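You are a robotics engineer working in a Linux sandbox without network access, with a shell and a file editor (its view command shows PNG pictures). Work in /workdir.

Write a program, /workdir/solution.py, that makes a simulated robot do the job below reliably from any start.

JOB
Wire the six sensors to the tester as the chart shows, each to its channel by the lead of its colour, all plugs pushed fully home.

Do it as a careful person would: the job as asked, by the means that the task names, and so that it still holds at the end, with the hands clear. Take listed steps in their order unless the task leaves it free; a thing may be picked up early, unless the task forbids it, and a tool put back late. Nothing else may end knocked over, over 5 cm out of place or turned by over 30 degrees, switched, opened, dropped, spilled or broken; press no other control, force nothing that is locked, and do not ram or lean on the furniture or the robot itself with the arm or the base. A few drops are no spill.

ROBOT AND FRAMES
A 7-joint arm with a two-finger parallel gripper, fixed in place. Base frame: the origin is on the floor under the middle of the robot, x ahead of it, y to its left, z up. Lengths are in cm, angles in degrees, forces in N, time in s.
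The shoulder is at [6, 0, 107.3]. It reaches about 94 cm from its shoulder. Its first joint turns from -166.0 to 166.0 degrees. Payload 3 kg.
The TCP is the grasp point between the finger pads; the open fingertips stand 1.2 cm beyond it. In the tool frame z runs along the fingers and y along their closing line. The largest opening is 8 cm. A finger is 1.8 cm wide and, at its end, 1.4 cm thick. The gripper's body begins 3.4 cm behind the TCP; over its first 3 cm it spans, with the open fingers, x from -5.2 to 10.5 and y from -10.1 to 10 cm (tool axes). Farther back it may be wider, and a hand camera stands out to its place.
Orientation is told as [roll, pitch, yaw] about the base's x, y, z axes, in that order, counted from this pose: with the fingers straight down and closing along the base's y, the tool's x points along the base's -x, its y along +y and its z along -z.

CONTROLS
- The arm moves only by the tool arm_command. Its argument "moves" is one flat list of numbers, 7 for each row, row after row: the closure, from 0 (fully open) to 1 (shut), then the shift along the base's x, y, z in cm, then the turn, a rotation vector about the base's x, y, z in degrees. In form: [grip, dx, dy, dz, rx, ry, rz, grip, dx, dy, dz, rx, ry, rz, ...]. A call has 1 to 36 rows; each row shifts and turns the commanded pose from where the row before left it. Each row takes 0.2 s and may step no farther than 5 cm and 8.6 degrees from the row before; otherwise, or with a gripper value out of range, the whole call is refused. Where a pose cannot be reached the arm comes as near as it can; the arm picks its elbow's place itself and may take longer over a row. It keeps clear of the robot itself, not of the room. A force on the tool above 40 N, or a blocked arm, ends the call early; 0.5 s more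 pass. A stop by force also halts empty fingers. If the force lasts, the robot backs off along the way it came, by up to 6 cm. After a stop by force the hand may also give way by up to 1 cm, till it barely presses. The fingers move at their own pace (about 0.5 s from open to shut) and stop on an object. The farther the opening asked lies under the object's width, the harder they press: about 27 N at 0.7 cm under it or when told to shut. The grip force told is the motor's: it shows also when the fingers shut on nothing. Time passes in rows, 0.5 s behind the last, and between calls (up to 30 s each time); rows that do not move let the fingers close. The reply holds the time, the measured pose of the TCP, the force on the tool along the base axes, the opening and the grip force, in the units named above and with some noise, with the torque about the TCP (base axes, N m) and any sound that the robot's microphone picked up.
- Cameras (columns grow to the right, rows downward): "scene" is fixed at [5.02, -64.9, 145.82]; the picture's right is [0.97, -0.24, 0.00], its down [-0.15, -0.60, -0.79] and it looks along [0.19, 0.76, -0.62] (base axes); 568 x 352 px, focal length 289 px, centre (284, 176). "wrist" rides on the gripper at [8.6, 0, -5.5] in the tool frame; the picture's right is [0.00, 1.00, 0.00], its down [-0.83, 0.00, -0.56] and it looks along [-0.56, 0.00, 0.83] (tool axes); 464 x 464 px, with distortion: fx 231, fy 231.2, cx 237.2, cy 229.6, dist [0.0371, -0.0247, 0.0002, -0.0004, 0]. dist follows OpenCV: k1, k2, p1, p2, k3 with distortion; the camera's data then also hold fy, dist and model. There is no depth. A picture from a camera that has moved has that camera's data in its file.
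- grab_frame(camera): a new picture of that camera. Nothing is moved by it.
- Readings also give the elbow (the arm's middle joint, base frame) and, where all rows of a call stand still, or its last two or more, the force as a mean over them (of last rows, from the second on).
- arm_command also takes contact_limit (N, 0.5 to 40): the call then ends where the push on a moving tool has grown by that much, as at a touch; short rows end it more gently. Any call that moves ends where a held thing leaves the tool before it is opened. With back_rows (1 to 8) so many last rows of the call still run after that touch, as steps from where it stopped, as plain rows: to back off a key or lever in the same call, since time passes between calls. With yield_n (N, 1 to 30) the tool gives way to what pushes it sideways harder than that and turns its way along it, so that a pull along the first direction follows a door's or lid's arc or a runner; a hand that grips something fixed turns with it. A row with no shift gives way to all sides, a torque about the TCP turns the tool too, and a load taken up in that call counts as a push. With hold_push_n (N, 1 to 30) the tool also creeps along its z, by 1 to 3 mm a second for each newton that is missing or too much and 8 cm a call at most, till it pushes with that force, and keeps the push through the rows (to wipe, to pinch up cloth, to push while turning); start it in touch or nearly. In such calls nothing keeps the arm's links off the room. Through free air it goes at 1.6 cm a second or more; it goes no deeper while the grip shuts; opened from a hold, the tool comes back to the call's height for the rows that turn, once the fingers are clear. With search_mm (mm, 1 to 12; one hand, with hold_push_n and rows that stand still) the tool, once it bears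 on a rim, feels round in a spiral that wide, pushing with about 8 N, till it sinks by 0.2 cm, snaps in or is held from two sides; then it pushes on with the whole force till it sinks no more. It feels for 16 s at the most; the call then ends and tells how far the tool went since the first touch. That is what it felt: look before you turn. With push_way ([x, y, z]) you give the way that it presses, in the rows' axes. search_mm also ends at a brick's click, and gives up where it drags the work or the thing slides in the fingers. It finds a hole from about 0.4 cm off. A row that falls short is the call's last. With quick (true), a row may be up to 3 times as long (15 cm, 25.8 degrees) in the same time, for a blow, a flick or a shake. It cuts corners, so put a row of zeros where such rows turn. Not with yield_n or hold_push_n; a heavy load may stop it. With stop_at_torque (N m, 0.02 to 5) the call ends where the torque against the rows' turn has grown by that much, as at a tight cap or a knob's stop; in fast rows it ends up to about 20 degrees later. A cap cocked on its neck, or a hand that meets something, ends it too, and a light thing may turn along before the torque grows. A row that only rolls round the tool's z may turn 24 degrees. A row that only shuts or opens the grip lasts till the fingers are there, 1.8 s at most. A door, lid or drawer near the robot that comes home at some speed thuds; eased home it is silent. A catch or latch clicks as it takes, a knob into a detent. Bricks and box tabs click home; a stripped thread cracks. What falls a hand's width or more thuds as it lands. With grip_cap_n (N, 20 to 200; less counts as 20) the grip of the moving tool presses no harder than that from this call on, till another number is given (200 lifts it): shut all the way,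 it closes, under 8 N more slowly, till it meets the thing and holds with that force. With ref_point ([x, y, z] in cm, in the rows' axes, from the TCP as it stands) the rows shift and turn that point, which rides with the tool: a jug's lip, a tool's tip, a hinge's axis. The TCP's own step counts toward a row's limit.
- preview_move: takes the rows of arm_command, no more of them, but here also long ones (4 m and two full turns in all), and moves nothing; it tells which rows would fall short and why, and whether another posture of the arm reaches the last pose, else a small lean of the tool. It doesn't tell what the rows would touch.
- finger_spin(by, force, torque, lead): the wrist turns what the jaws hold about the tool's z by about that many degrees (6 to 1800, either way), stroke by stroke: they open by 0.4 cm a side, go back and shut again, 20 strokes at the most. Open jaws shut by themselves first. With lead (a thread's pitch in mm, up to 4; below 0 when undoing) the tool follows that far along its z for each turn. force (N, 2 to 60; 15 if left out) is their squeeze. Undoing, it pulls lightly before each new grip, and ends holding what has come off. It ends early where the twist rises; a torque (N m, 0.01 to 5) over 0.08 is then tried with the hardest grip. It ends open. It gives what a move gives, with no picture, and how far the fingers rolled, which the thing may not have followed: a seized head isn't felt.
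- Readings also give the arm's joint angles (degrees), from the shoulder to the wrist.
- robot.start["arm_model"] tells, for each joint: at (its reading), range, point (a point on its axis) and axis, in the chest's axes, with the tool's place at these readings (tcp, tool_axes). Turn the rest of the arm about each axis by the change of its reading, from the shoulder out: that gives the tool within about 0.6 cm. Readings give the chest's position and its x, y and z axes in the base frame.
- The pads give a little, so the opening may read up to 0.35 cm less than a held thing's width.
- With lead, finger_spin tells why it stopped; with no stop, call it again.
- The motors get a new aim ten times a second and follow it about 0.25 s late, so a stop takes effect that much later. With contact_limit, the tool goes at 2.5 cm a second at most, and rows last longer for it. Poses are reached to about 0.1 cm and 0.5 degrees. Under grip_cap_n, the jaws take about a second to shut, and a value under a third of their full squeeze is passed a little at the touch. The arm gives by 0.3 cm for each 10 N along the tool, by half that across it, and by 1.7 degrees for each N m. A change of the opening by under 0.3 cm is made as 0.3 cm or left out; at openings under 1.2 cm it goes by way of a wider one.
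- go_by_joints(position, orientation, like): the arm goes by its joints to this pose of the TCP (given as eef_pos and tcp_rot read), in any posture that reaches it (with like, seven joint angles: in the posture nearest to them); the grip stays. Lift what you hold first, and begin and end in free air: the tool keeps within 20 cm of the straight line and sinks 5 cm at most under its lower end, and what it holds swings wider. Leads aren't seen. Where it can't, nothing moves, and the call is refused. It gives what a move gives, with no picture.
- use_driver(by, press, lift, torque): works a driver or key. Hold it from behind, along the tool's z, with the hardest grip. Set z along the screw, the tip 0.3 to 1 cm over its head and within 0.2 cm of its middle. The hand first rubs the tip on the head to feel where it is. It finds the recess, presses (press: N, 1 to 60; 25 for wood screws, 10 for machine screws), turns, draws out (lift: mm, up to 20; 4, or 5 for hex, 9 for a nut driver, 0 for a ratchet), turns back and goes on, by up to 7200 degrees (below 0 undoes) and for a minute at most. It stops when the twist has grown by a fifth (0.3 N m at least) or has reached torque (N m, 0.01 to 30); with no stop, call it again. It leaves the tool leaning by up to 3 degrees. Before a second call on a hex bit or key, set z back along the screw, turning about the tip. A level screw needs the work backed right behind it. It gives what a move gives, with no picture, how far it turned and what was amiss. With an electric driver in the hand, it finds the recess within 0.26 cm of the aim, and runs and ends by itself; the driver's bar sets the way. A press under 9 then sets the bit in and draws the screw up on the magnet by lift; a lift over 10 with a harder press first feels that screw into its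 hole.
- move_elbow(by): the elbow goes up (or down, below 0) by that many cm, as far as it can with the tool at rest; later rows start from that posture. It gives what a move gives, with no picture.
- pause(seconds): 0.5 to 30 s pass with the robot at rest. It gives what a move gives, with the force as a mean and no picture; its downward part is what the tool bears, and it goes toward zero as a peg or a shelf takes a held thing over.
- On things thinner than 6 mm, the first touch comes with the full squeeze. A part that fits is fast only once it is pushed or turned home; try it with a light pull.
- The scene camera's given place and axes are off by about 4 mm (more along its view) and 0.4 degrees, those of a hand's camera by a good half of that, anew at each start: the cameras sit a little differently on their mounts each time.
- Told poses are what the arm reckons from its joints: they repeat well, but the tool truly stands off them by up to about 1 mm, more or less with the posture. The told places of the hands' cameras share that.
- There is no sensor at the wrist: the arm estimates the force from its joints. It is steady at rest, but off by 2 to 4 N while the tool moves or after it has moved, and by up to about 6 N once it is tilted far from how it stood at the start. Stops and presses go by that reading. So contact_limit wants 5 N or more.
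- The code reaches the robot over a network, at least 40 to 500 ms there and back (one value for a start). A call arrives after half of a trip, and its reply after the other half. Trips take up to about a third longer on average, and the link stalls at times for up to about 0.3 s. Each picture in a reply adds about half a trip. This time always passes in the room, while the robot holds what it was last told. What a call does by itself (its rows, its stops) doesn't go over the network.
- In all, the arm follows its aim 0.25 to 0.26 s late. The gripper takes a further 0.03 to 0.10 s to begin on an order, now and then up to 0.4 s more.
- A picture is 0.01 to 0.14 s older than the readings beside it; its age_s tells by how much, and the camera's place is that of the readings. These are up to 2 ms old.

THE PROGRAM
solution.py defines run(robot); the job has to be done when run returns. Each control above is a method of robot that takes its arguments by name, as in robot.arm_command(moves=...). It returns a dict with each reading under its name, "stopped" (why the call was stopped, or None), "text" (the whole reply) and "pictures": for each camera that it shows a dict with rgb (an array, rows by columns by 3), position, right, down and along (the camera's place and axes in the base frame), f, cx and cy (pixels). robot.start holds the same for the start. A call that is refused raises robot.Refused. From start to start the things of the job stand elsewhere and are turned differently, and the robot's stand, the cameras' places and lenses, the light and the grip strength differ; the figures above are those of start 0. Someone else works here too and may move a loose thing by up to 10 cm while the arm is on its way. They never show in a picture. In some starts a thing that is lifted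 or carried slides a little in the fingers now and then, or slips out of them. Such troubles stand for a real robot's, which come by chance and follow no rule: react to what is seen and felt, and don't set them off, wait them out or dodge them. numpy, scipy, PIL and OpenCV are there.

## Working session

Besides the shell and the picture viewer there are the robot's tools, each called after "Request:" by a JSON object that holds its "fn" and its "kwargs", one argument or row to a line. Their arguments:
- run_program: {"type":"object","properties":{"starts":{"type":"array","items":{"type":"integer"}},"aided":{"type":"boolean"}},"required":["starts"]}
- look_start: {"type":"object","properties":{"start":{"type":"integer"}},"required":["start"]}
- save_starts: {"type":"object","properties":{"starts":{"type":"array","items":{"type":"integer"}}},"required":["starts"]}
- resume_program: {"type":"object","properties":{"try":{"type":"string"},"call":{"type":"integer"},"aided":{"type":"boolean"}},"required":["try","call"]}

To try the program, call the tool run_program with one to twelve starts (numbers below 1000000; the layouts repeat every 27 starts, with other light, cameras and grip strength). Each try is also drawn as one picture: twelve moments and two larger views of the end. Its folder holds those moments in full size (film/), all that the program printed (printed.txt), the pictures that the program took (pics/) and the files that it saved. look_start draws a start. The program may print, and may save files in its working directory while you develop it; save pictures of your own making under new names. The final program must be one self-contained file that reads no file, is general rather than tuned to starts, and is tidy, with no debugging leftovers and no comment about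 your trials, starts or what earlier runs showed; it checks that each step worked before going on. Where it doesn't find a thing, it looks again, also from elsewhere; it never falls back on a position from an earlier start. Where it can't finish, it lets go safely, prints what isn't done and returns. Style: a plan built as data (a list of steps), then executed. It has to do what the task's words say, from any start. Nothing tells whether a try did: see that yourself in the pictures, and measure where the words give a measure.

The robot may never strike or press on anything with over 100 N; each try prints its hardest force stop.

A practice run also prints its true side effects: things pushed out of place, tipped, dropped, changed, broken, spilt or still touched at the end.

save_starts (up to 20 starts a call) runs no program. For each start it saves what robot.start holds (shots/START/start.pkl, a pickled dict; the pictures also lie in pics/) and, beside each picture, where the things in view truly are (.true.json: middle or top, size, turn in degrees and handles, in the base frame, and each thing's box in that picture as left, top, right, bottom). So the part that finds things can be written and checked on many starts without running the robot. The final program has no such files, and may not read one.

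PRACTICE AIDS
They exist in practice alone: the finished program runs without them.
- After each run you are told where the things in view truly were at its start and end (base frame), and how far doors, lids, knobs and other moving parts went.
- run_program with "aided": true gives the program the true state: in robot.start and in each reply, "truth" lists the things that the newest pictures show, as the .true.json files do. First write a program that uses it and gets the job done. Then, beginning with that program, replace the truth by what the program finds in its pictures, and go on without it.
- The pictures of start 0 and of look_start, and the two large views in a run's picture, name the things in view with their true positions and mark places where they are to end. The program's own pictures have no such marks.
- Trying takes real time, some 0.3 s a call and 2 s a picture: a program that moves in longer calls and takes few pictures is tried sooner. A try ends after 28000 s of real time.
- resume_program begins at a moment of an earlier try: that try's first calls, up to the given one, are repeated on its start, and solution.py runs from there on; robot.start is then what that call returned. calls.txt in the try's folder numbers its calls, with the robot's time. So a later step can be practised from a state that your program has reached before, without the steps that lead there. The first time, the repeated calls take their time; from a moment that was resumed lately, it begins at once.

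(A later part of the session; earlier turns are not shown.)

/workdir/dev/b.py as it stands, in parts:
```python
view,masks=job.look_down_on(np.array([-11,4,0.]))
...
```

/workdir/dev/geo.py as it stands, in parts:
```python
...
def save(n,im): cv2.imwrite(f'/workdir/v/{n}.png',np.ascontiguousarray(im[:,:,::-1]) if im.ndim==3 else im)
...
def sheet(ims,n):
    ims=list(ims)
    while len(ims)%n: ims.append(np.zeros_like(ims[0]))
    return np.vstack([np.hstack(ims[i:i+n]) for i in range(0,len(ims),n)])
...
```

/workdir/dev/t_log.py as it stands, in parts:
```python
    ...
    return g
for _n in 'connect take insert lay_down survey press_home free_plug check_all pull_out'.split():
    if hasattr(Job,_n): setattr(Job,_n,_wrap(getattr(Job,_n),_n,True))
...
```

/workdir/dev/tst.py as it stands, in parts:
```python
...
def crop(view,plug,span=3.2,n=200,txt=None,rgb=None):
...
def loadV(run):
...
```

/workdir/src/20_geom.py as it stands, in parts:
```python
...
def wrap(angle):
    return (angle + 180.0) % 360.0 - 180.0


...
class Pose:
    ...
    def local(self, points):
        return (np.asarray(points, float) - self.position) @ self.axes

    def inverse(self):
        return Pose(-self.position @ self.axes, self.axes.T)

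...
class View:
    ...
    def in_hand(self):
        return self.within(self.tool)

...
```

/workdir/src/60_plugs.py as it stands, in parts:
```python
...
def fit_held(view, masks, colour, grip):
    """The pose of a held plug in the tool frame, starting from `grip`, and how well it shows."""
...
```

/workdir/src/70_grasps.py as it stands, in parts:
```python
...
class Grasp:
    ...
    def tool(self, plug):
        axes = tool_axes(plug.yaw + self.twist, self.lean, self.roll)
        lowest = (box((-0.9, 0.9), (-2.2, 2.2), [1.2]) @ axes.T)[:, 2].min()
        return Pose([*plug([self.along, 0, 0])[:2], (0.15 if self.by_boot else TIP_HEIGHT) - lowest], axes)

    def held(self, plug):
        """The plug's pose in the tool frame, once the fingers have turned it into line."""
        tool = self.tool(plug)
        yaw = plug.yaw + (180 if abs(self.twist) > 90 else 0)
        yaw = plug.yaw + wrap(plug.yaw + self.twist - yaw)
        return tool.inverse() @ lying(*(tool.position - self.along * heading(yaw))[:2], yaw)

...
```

View /workdir/v/a.png

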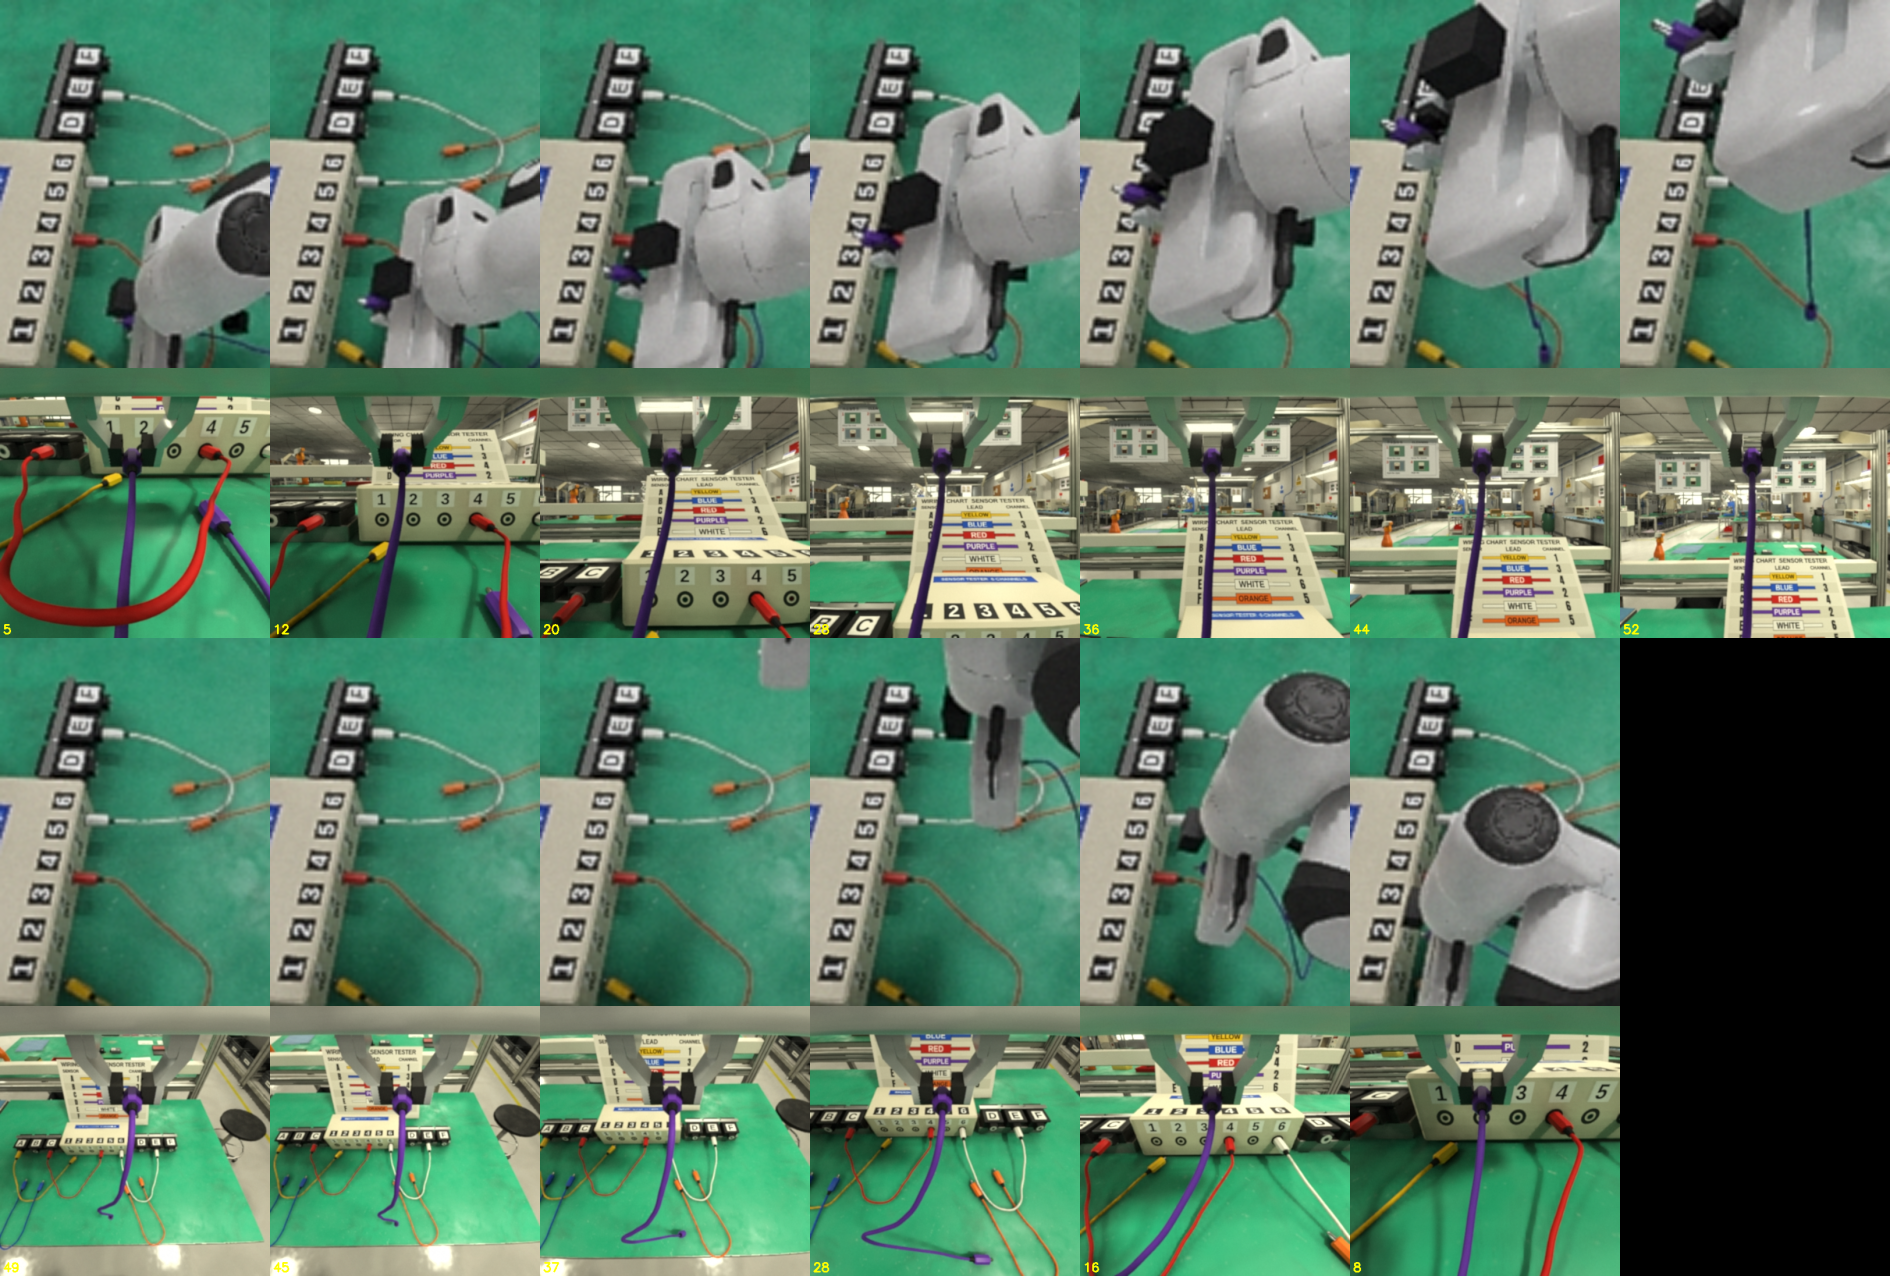

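```bash
cd /workdir/dev && ./sv 008_start3 171,179,186,195,197,203,281,290,303,312,315,361
```

```text
[171, 179, 186, 195, 197, 203, 281, 290, 303, 312, 361]
```

View /workdir/v/a.png

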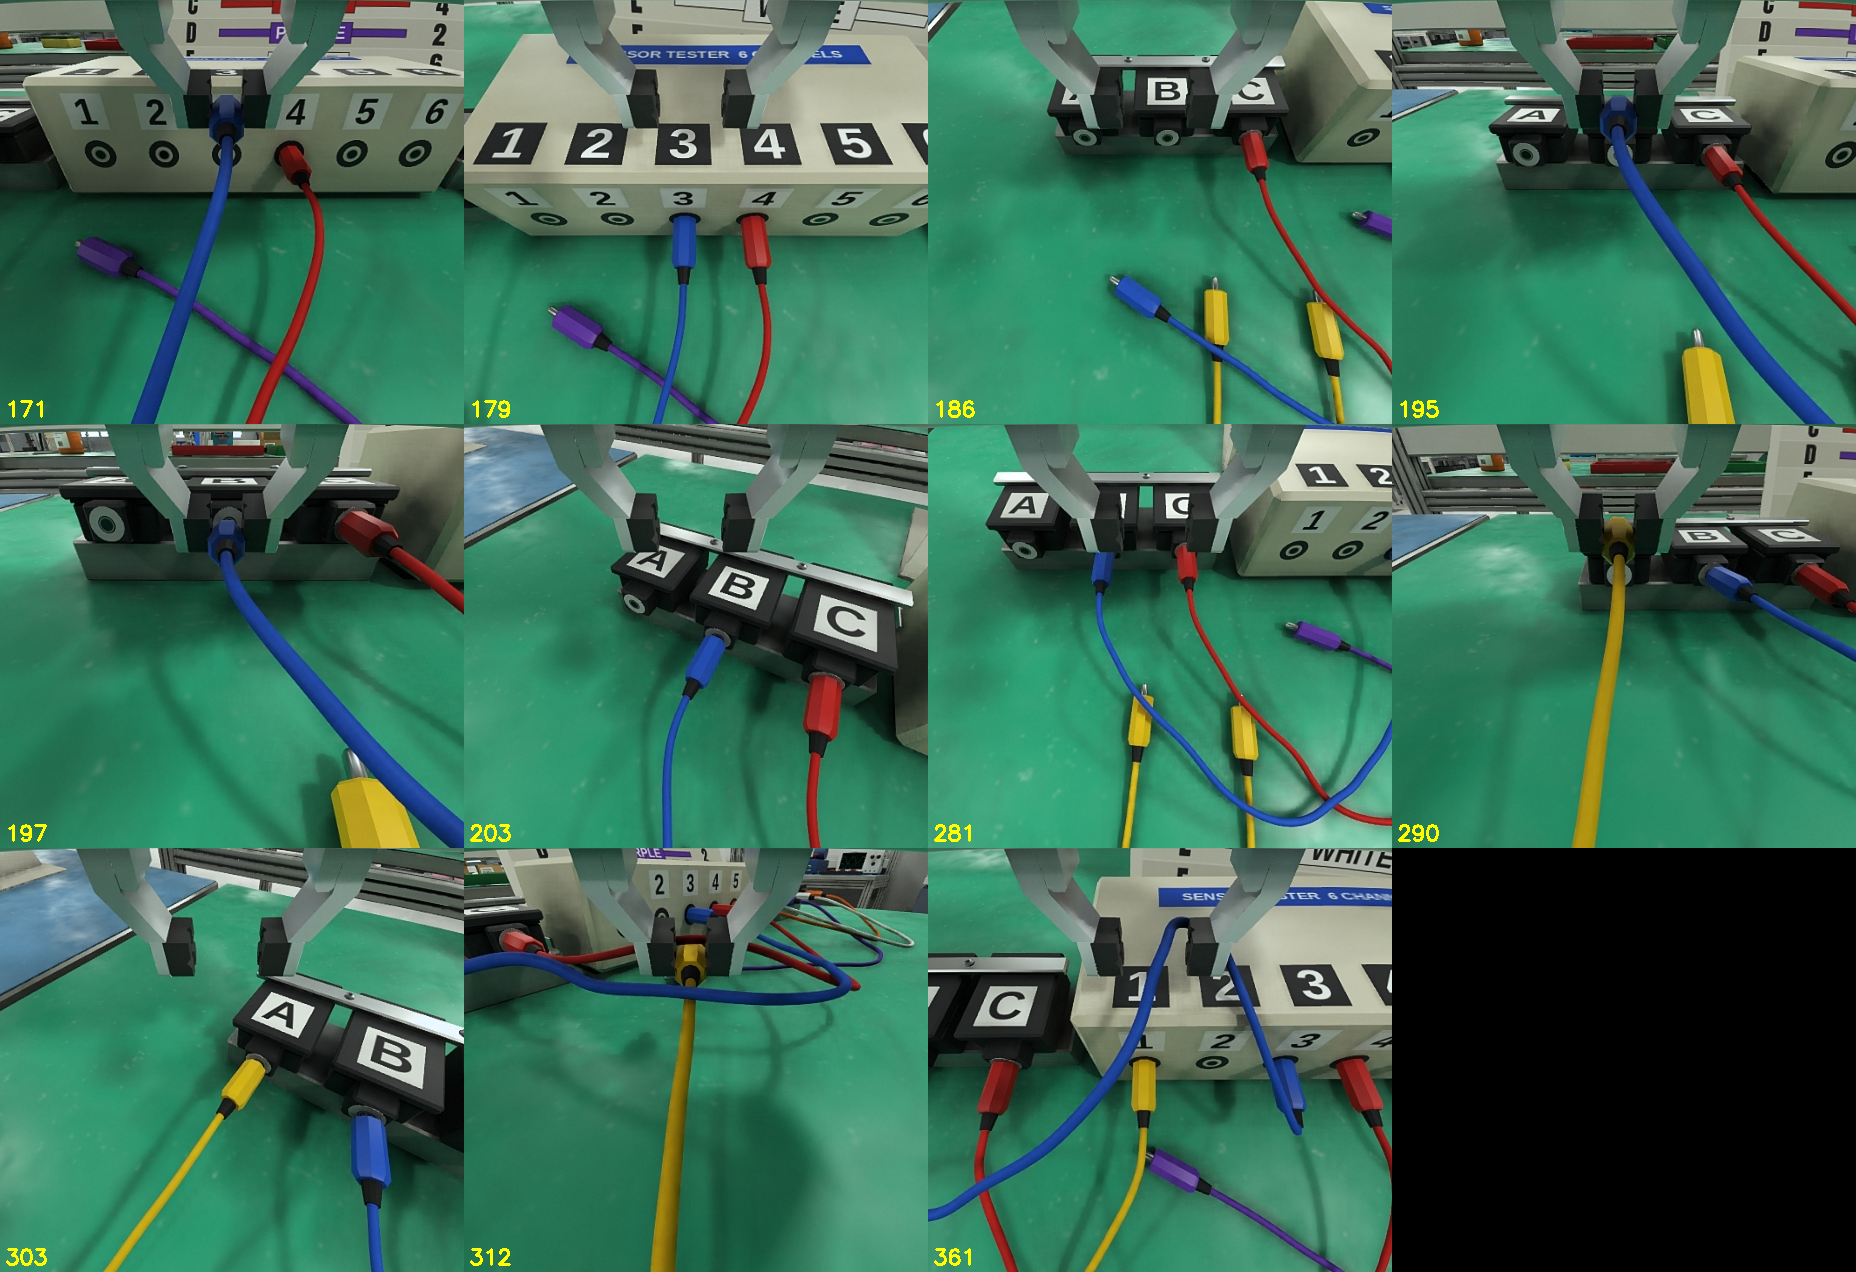

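```bash
cd /workdir/dev && cat >> tst.py <<'E'
def true_plugs(v):
    out=[]
    for t in (v.d['truth'] or []) if isinstance(v.d['truth'],list) else (v.d['truth'] or {}).get('things',[]):
        if 'plug' in t['name']: out.append((t['name'].split()[0],v.frame.local(t['centre']),wrap(t['yaw']+90-v.frame.yaw),t['tilt']))
    return out
E
cat > held.py <<'E'
from tst import *
import sys
ims=[]
for run in sys.argv[1:]:
  for v in loadV(run):
    if v.held is None or not v.tag.endswith(('insert','free_plug')) or v.picture['gap']<1: continue
    c=v.d['colour']; m=v.pal.masks(v); g,q=fit_held(v,m,c,v.held); d=v.held.inverse()@g
    P=v.tool@g; N=v.tool@v.held
    T=[t for t in true_plugs(v) if t[0]==c and np.linalg.norm(t[1]-P.position)<2]
    pit=-np.degrees(np.arcsin(d.axes[2,0]))
    s=f'{d.position[0]:.2f} {d.position[2]:.2f} {pit:.0f} q{q:.2f}'
    tr=f'{N.local(T[0][1])} {T[0][3]}' if T else ''
    im=crop(v.in_hand(),g,span=1.9,n=190,txt=s); cv2.putText(im,f'{v.call} {tr}',(2,184),0,0.36,(255,255,0),1,cv2.LINE_AA); ims.append(im)
save('a',sheet(ims[:70],10)); print(len(ims))
E
rm ../v/a.png; python3 held.py 008_start3 008_start13
```

```text
83
```

View /workdir/v/a.png

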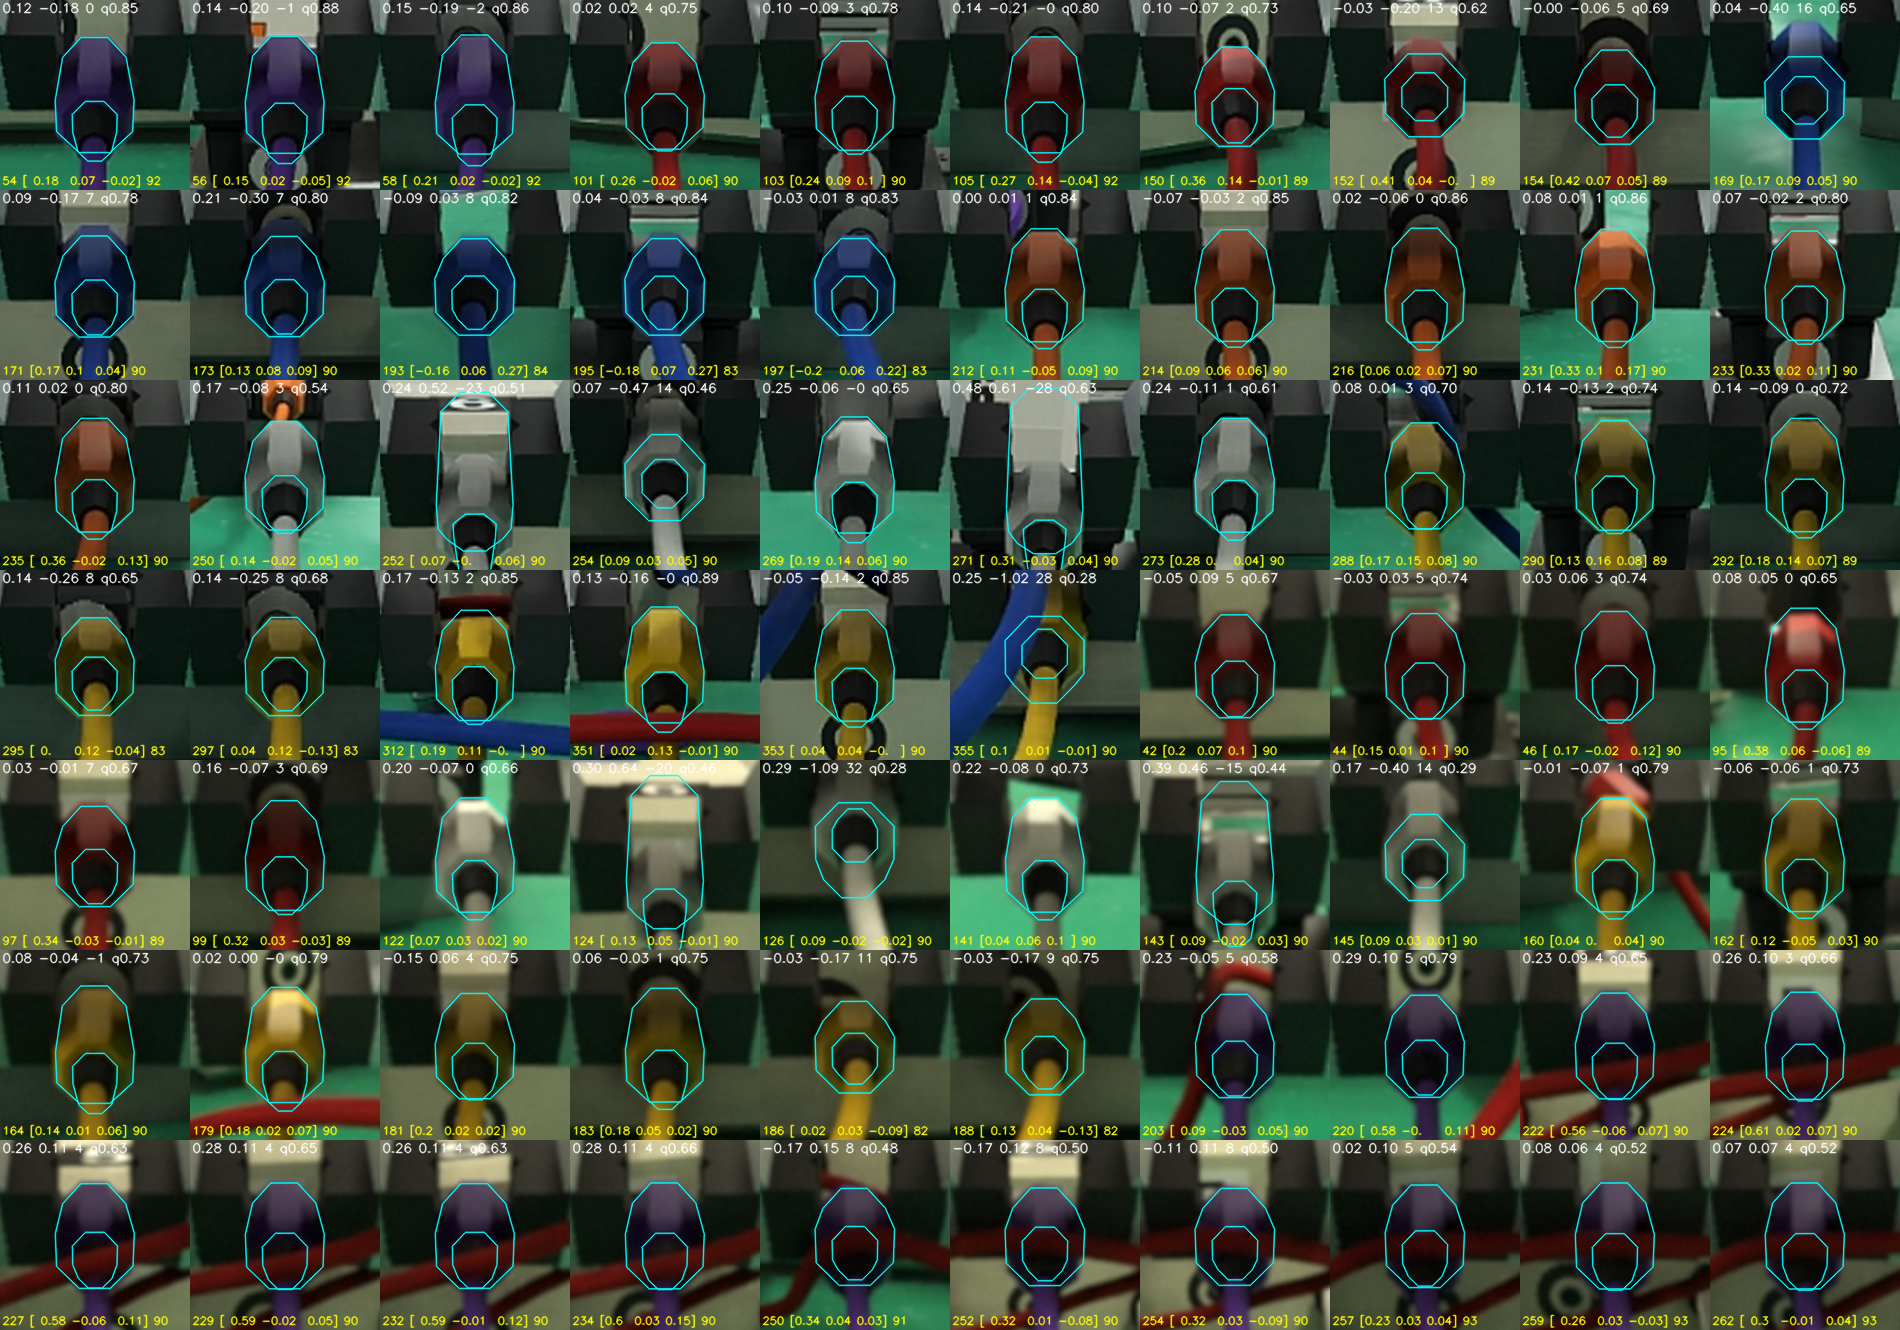

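```bash
cd /workdir/dev && cat > x.py <<'E'
from tst import *
for v in loadV('009_start13'):
    print(v.call,v.tool.position.round(1),round(np.degrees(np.arcsin(-v.tool.axes[2,0]))),[(t[1].round(1).tolist(),round(t[2]),t[3]) for t in true_plugs(v) if t[0]=='purple' and np.linalg.norm(t[1]-v.tool.position)>3])
import json
for f in sorted(glob.glob('/workdir/runs/009_start13/pics/*scene.true.json')):
    print(f[-20:-10],[(v.frame.local(t['centre']).round(1).tolist(),t['tilt']) for t in json.load(open(f))['things'] if t['name']=='purple plug'])
E
python3 x.py
```

```text
198 [-4.7  3.6 12. ] -5 [([-10.3, 8.2, 0.7], -3, 90), ([-10.8, 1.2, 0.7], -4, 90)]
200 [-10.8   8.1   8.8] 20 [([-10.3, 8.2, 0.7], -3, 90), ([-10.8, 1.2, 0.7], -4, 90)]
205 [-10.    8.2   6. ] 25 [([-10.8, 1.2, 0.7], -4, 90)]
208 [-8.   8.2 12. ] 45 [([-10.8, 1.2, 0.7], -4, 90)]
211 [-7.   8.1 20.1] 55 []
214 [-7.   8.2 28. ] 55 []
217 [-8.1  8.2 36. ] 55 []
220 [-10.    8.1  44. ] 55 []
223 [-12.1   8.1  52.1] 55 [([-16.1, 7.9, 9.4], -177, 3)]
226 [-12.2   8.2  52. ] -9 [([-18.7, 7.6, 14.0], -174, 5)]
228 [-21.8 -15.1  50. ] 0 [([-26.3, -9.2, 11.2], 178, 12)]
231 [-21.8 -15.1  45. ] 0 [([-28.1, -13.7, 5.8], -180, 4)]
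234 [-19.9 -11.   38. ] 0 [([-28.6, -13.7, 2.3], -176, 22)]
237 [-15.8  -5.   28. ] 0 [([-28.4, -12.1, 1.2], 176, 71)]
240 [-9.9  1.  16. ] 20 [([-28.1, -12.0, 0.7], -124, 90)]
243 [-4.8  6.6  9. ] 20 []
```

```bash
cd /workdir; ls; ls src dev; wc -l src/*.py; cat src/10_head.py src/20_geom.py src/30_arm.py
```

```text
dev
pics
runs
shots
solution.py
src
start0
v
dev:
b.py
ba.py
ba1.pkl
ba2.pkl
cal0.npz
cal1.py
cal2.py
cal3.py
cols.pkl
geo.py
held.py
lg
lib0.py
mk
pp
rs
sv
t_log.py
t_survey.py
tst.py
x.py

src:
10_head.py
20_geom.py
30_arm.py
40_rig.py
50_chart.py
60_plugs.py
70_grasps.py
80_job.py
90_run.py
   56 src/10_head.py
  140 src/20_geom.py
   99 src/30_arm.py
  124 src/40_rig.py
   86 src/50_chart.py
  194 src/60_plugs.py
   60 src/70_grasps.py
  278 src/80_job.py
   13 src/90_run.py
 1050 total
"""Wire six sensors to a tester as its chart shows.

Lengths are in cm, angles in degrees, forces in N.  The rig frame has its origin on
the bench under the middle of the row of sockets, x into the sockets, y to the left
and z up.  A plug's frame has its origin in the plug's middle and x along its pin.
"""
import itertools

import cv2
import numpy as np
from scipy import ndimage, optimize
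from scipy.spatial.transform import Rotation

UP = np.array([0.0, 0.0, 1.0])

# The robot.
SHOULDER = np.array([6.0, 0.0, 107.3])
ARM_LENGTH, WRIST_OFFSET, HAND_LENGTH = 71.9, 8.8, 20.7
FINGERS_DOWN = np.diag([-1.0, 1.0, -1.0])
FULL_GAP, WORK_GAP = 8.0, 2.8
# Edges of an open finger's pad in the tool frame: middle, outward normal, length.
PAD_EDGES = [([0.9, 4.924, 0.2], [0, 1, 0], 0.8), ([0.9, 4.4, 0.965], [0, 0, 1], 0.4),
             ([-0.8, 4.39, -0.53], [0, 0, -1], 0.2)]

# The tester and the sensors.
SOCKET_Y = np.array([33.1, 26.5, 19.9, 11.0, 6.6, 2.2, -2.2, -6.6, -11.0, -19.9, -26.5, -33.1])
ON_TESTER = np.abs(SOCKET_Y) < 15
SENSORS, CHANNELS, SOCKET_NAMES = 'ABCDEF', '123456', 'ABC123456DEF'
SOCKET_HEIGHT = 4.12
SOCKETS = np.outer(SOCKET_Y, [0, 1, 0]) + SOCKET_HEIGHT * UP
TESTER_TOP, TESTER_HALF_WIDTH, TESTER_DEPTH = 8.8, 14.3, 13.0
# Their outlines: range in x, range in y, height.
RIG_BLOCKS = [((0, TESTER_DEPTH), (-TESTER_HALF_WIDTH, TESTER_HALF_WIDTH), TESTER_TOP),
              ((0, 8), (16.4, 36.6), 5.7), ((0, 8), (-36.6, -16.4), 5.7)]
TRAVEL_HEIGHT = 11.0

# The chart, in a frame at its foot: the way up its face, and its rows and columns.
CHART_SLOPE = np.array([0.5, 0.0, 0.866])
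CHART_ROWS = 23.0 - 3.54 * np.arange(6)
LETTER_COLUMN, DIGIT_COLUMN = 15.45, -15.2
# Strokes of its signs; each pair of digits is a point, rightward and upward, from 0 to 9.
STROKES = {'A': ['00 39 69 90', '12 82'], 'B': ['05 65 97 98 69 09 00 60 91 93 65'],
           'C': ['97 98 69 39 08 01 30 60 91 93'], 'D': ['00 09 69 98 91 60 00'],
           'E': ['99 19 10 90', '15 75'], 'F': ['99 19 10', '15 75'],
           '1': ['18 69 60'], '2': ['07 08 39 69 98 96 02 00 90'],
           '3': ['08 39 69 98 96 55 35 55 94 91 60 30 01 02'], '4': ['70 79 59 03 02 92'],
           '5': ['89 19 05 56 95 91 60 30 01 02'], '6': ['98 69 39 08 01 30 60 91 94 65 05']}
PRINT_COLOURS = {'yellow': (1.0, 0.85, 0.25), 'blue': (0.2, 0.35, 0.9), 'red': (0.8, 0.17, 0.17),
                 'purple': (0.45, 0.27, 0.78), 'white': (1.0, 1.0, 1.0), 'orange': (1.05, 0.5, 0.22)}

# The leads.  Tints are (red - green, blue - yellow) shares with the tester's lid as white.
TINTS = {'yellow': (0.075, -0.33), 'blue': (-0.12, 0.42), 'red': (0.47, -0.245),
         'purple': (0.095, 0.29), 'white': (-0.012, 0.03), 'orange': (0.28, -0.3)}
PLUG_RADIUS, PLUG_FRONT, PIN_TIP = 0.7, 1.6, 2.5
BODY_PROFILE = [(-1.55, 0.52), (-1.2, PLUG_RADIUS), (PLUG_FRONT, PLUG_RADIUS)]
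BOOT_PROFILE = [(-2.5, 0.27), (-1.55, 0.39)]


class Unfinished(Exception):
    """The job cannot be taken any further."""


# ---------------------------------------------------------------- geometry

def turn(axis, angle):
    return Rotation.from_euler(axis, angle, degrees=True).as_matrix()


def heading(yaw):
    return np.array([np.cos(np.radians(yaw)), np.sin(np.radians(yaw)), 0.0])


def bearing(vector):
    return np.degrees(np.arctan2(vector[1], vector[0]))


def wrap(angle):
    return (angle + 180.0) % 360.0 - 180.0


def tool_axes(yaw, lean, roll=0.0):
    """Tool axes facing `yaw`, the fingers leaning that way, rolled about that way."""
    return turn('z', yaw) @ turn('x', roll) @ turn('y', -lean) @ FINGERS_DOWN


def grid(rows, columns):
    """Points rows[i] + columns[j] as an array of rows by columns by 3."""
    return np.asarray(rows)[:, None, :] + np.asarray(columns)[None, :, :]


def box(xs, ys, zs):
    """All points with these coordinates."""
    return np.array(list(itertools.product(xs, ys, zs)), float)


def steps(low, high, step):
    return np.linspace(low, high, int(round(abs(high - low) / step)) + 1)


class Pose:
    """A position and three axes (the columns of a rotation matrix)."""

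    def __init__(self, position, axes):
        self.position = np.array(position, float)
        self.axes = np.array(axes, float)

    def __call__(self, points):
        return np.asarray(points, float) @ self.axes.T + self.position

    def __matmul__(self, other):
        return Pose(self(other.position), self.axes @ other.axes)

    def local(self, points):
        return (np.asarray(points, float) - self.position) @ self.axes

    def inverse(self):
        return Pose(-self.position @ self.axes, self.axes.T)

    def shifted(self, shift):
        return Pose(self.position + shift, self.axes)

    @property
    def yaw(self):
        return bearing(self.axes[:, 0])


def small_pose(numbers):
    """The pose given by a shift and a rotation vector."""
    return Pose(numbers[:3], Rotation.from_rotvec(numbers[3:6], degrees=True).as_matrix())


def level_pose(numbers):
    """The pose given by a position and a yaw."""
    return Pose(numbers[:3], turn('z', numbers[3]))


class View:
    """A wrist picture, with the tool's pose and the camera's pose on the tool."""

    def __init__(self, picture, tool, mount):
        self.picture = picture
        self.rgb = picture['rgb']
        self.tool = tool
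        self.mount = mount
        self.camera = tool @ mount

    def mounted(self, mount):
        return View(self.picture, self.tool, mount)

    def within(self, frame):
        """The same picture, for points given in another frame."""
        return View(self.picture, frame.inverse() @ self.tool, self.mount)

    def in_hand(self):
        return self.within(self.tool)

    def project(self, points):
        lens = self.picture
        local = self.camera.local(points)
        depth = np.maximum(local[..., 2], 1e-3)
        x, y = local[..., 0] / depth, local[..., 1] / depth
        k1, k2, p1, p2, k3 = lens.get('dist', np.zeros(5))
        r2 = np.minimum(x * x + y * y, 2.2)
        gain = 1 + r2 * (k1 + r2 * (k2 + r2 * k3))
        u = x * gain + 2 * p1 * x * y + p2 * (r2 + 2 * x * x)
        v = y * gain + 2 * p2 * x * y + p1 * (r2 + 2 * y * y)
        return np.stack([lens['f'] * u + lens['cx'],
                         lens.get('fy', lens['f']) * v + lens['cy']], -1)

    def holds(self, points, border=2):
        pixels = self.project(points)
        size = np.array(self.rgb.shape[1::-1])
        return np.all((pixels >= border) & (pixels <= size - 1 - border), axis=-1)

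    def sample(self, points, image=None):
        """The image's values at a grid of points in the room."""
        image = self.rgb if image is None else image
        pixels = np.clip(self.project(points), -9, 9999).astype(np.float32)
        return cv2.remap(image, pixels[..., 0], pixels[..., 1], cv2.INTER_LINEAR)

    def grey(self):
        return self.rgb.astype(np.float32).mean(axis=2)


def likeness(a, b):
    """Normalised correlation of two arrays."""
    a, b = a - a.mean(), b - b.mean()
    return float((a * b).sum() / (np.sqrt((a * a).sum() * (b * b).sum()) + 1e-6))


def climb(score, start, sizes, rounds=300):
    """The numbers near `start` with the best score, and that score."""
    simplex = np.vstack([np.zeros(len(start)), np.eye(len(start))])
    found = optimize.minimize(lambda x: -score(start + x * sizes), simplex[0], method='Nelder-Mead',
                              options=dict(initial_simplex=simplex, xatol=0.02, fatol=1e-4, maxfev=rounds))
    return start + found.x * sizes, -found.fun


# ---------------------------------------------------------------- the arm

class Arm:
    """Moves the tool and takes wrist pictures, with all poses in a frame of choice."""

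    def __init__(self, robot):
        self.robot = robot
        self.reading = robot.start
        self.frame = level_pose(np.zeros(4))
        self.aim = self.pose
        self.gap = FULL_GAP
        self.heard = ''
        picture = robot.start['pictures']['wrist']
        axes = Rotation.from_matrix(np.array([picture['right'], picture['down'], picture['along']]).T)
        self.mount = self.pose.inverse() @ Pose(picture['position'], axes.as_matrix())

    def work_in(self, frame):
        self.aim = frame.inverse() @ self.frame @ self.aim
        self.frame = frame

    @property
    def pose(self):
        axes = Rotation.from_euler('xyz', self.reading['tcp_rot'], degrees=True).as_matrix()
        return self.frame.inverse() @ Pose(self.reading['eef_pos'], axes @ FINGERS_DOWN)

    @property
    def force(self):
        return np.array(self.reading.get('mean force', self.reading['wrist_force'])) @ self.frame.axes

    @property
    def opening(self):
        return self.reading['finger_gap']

    @property
    def shoulder(self):
        return self.frame.local(SHOULDER)

    def reach_margin(self, tool):
        """How much farther the arm could stretch with the tool at this pose."""
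        x, y, z = tool.local(self.shoulder) + [0.0, 0.0, HAND_LENGTH]
        return ARM_LENGTH - np.hypot(np.hypot(x, y) - WRIST_OFFSET, z)

    def wrist_turn(self, tool):
        """How far the hand is turned from facing away from the shoulder."""
        return wrap(bearing(tool.axes[:, 1]) - 90 - bearing(tool.position - self.shoulder))

    def look(self):
        picture = self.robot.grab_frame(camera='wrist')['pictures']['wrist']
        return View({**picture, 'gap': self.opening}, self.pose, self.mount)

    def rows(self, start, end, stride):
        shift = self.frame.axes @ (end.position - start.position)
        spin = self.frame.axes @ Rotation.from_matrix(end.axes @ start.axes.T).as_rotvec(degrees=True)
        count = int(np.ceil(max(np.linalg.norm(shift) / stride, np.linalg.norm(spin) / 8.0, 1e-6)))
        return [[1 - self.gap / FULL_GAP, *(shift / count), *(spin / count)]] * count

    def command(self, rows, **options):
        """Run rows; False if they were cut short."""
        for first in range(0, len(rows), 36):
            moves = [float(value) for row in rows[first:first + 36] for value in row]
            self.reading = self.robot.arm_command(moves=moves, **options)
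            self.heard += str(self.reading.get('heard', ''))
            if self.reading['stopped'] or 'out of reach' in self.reading['text']:
                self.aim = self.pose
                return False
        return True

    def rest(self, count):
        return self.rows(self.aim, self.aim, 1.0) * count

    def go(self, *path, stride=4.0, **options):
        """Pass through the poses and come to rest; False if the arm did not get there."""
        rows = []
        for pose in path:
            rows += self.rows(self.aim, pose, stride)
            self.aim = pose
        return self.command(rows + self.rest(2), **options)

    def grip(self, gap):
        self.gap = gap
        self.command(self.rest(3))

    def travel(self, goal, stride=4.0, **options):
        """Go up, over everything on the bench, and down to the goal."""
        start, end = (pose.shifted(max(TRAVEL_HEIGHT - pose.position[2], 0) * UP) for pose in (self.aim, goal))
        path = [start, end, goal]
        turns = self.wrist_turn(start), self.wrist_turn(end)
        if abs(turns[0] - turns[1]) > 120:
            middle = (start.position + end.position) / 2
            path.insert(1, Pose(middle, tool_axes(bearing(middle - self.shoulder) + np.mean(turns), 10)))
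        return self.go(*path, stride=stride, **options)

    def feel_home(self, force, search):
        """Press along the frame's x, feeling for a hole, until the tool sinks no more."""
        self.heard = ''
        self.command(self.rest(5), hold_push_n=force, search_mm=search, push_way=self.frame.axes[:, 0].tolist())
        self.aim = self.pose
```

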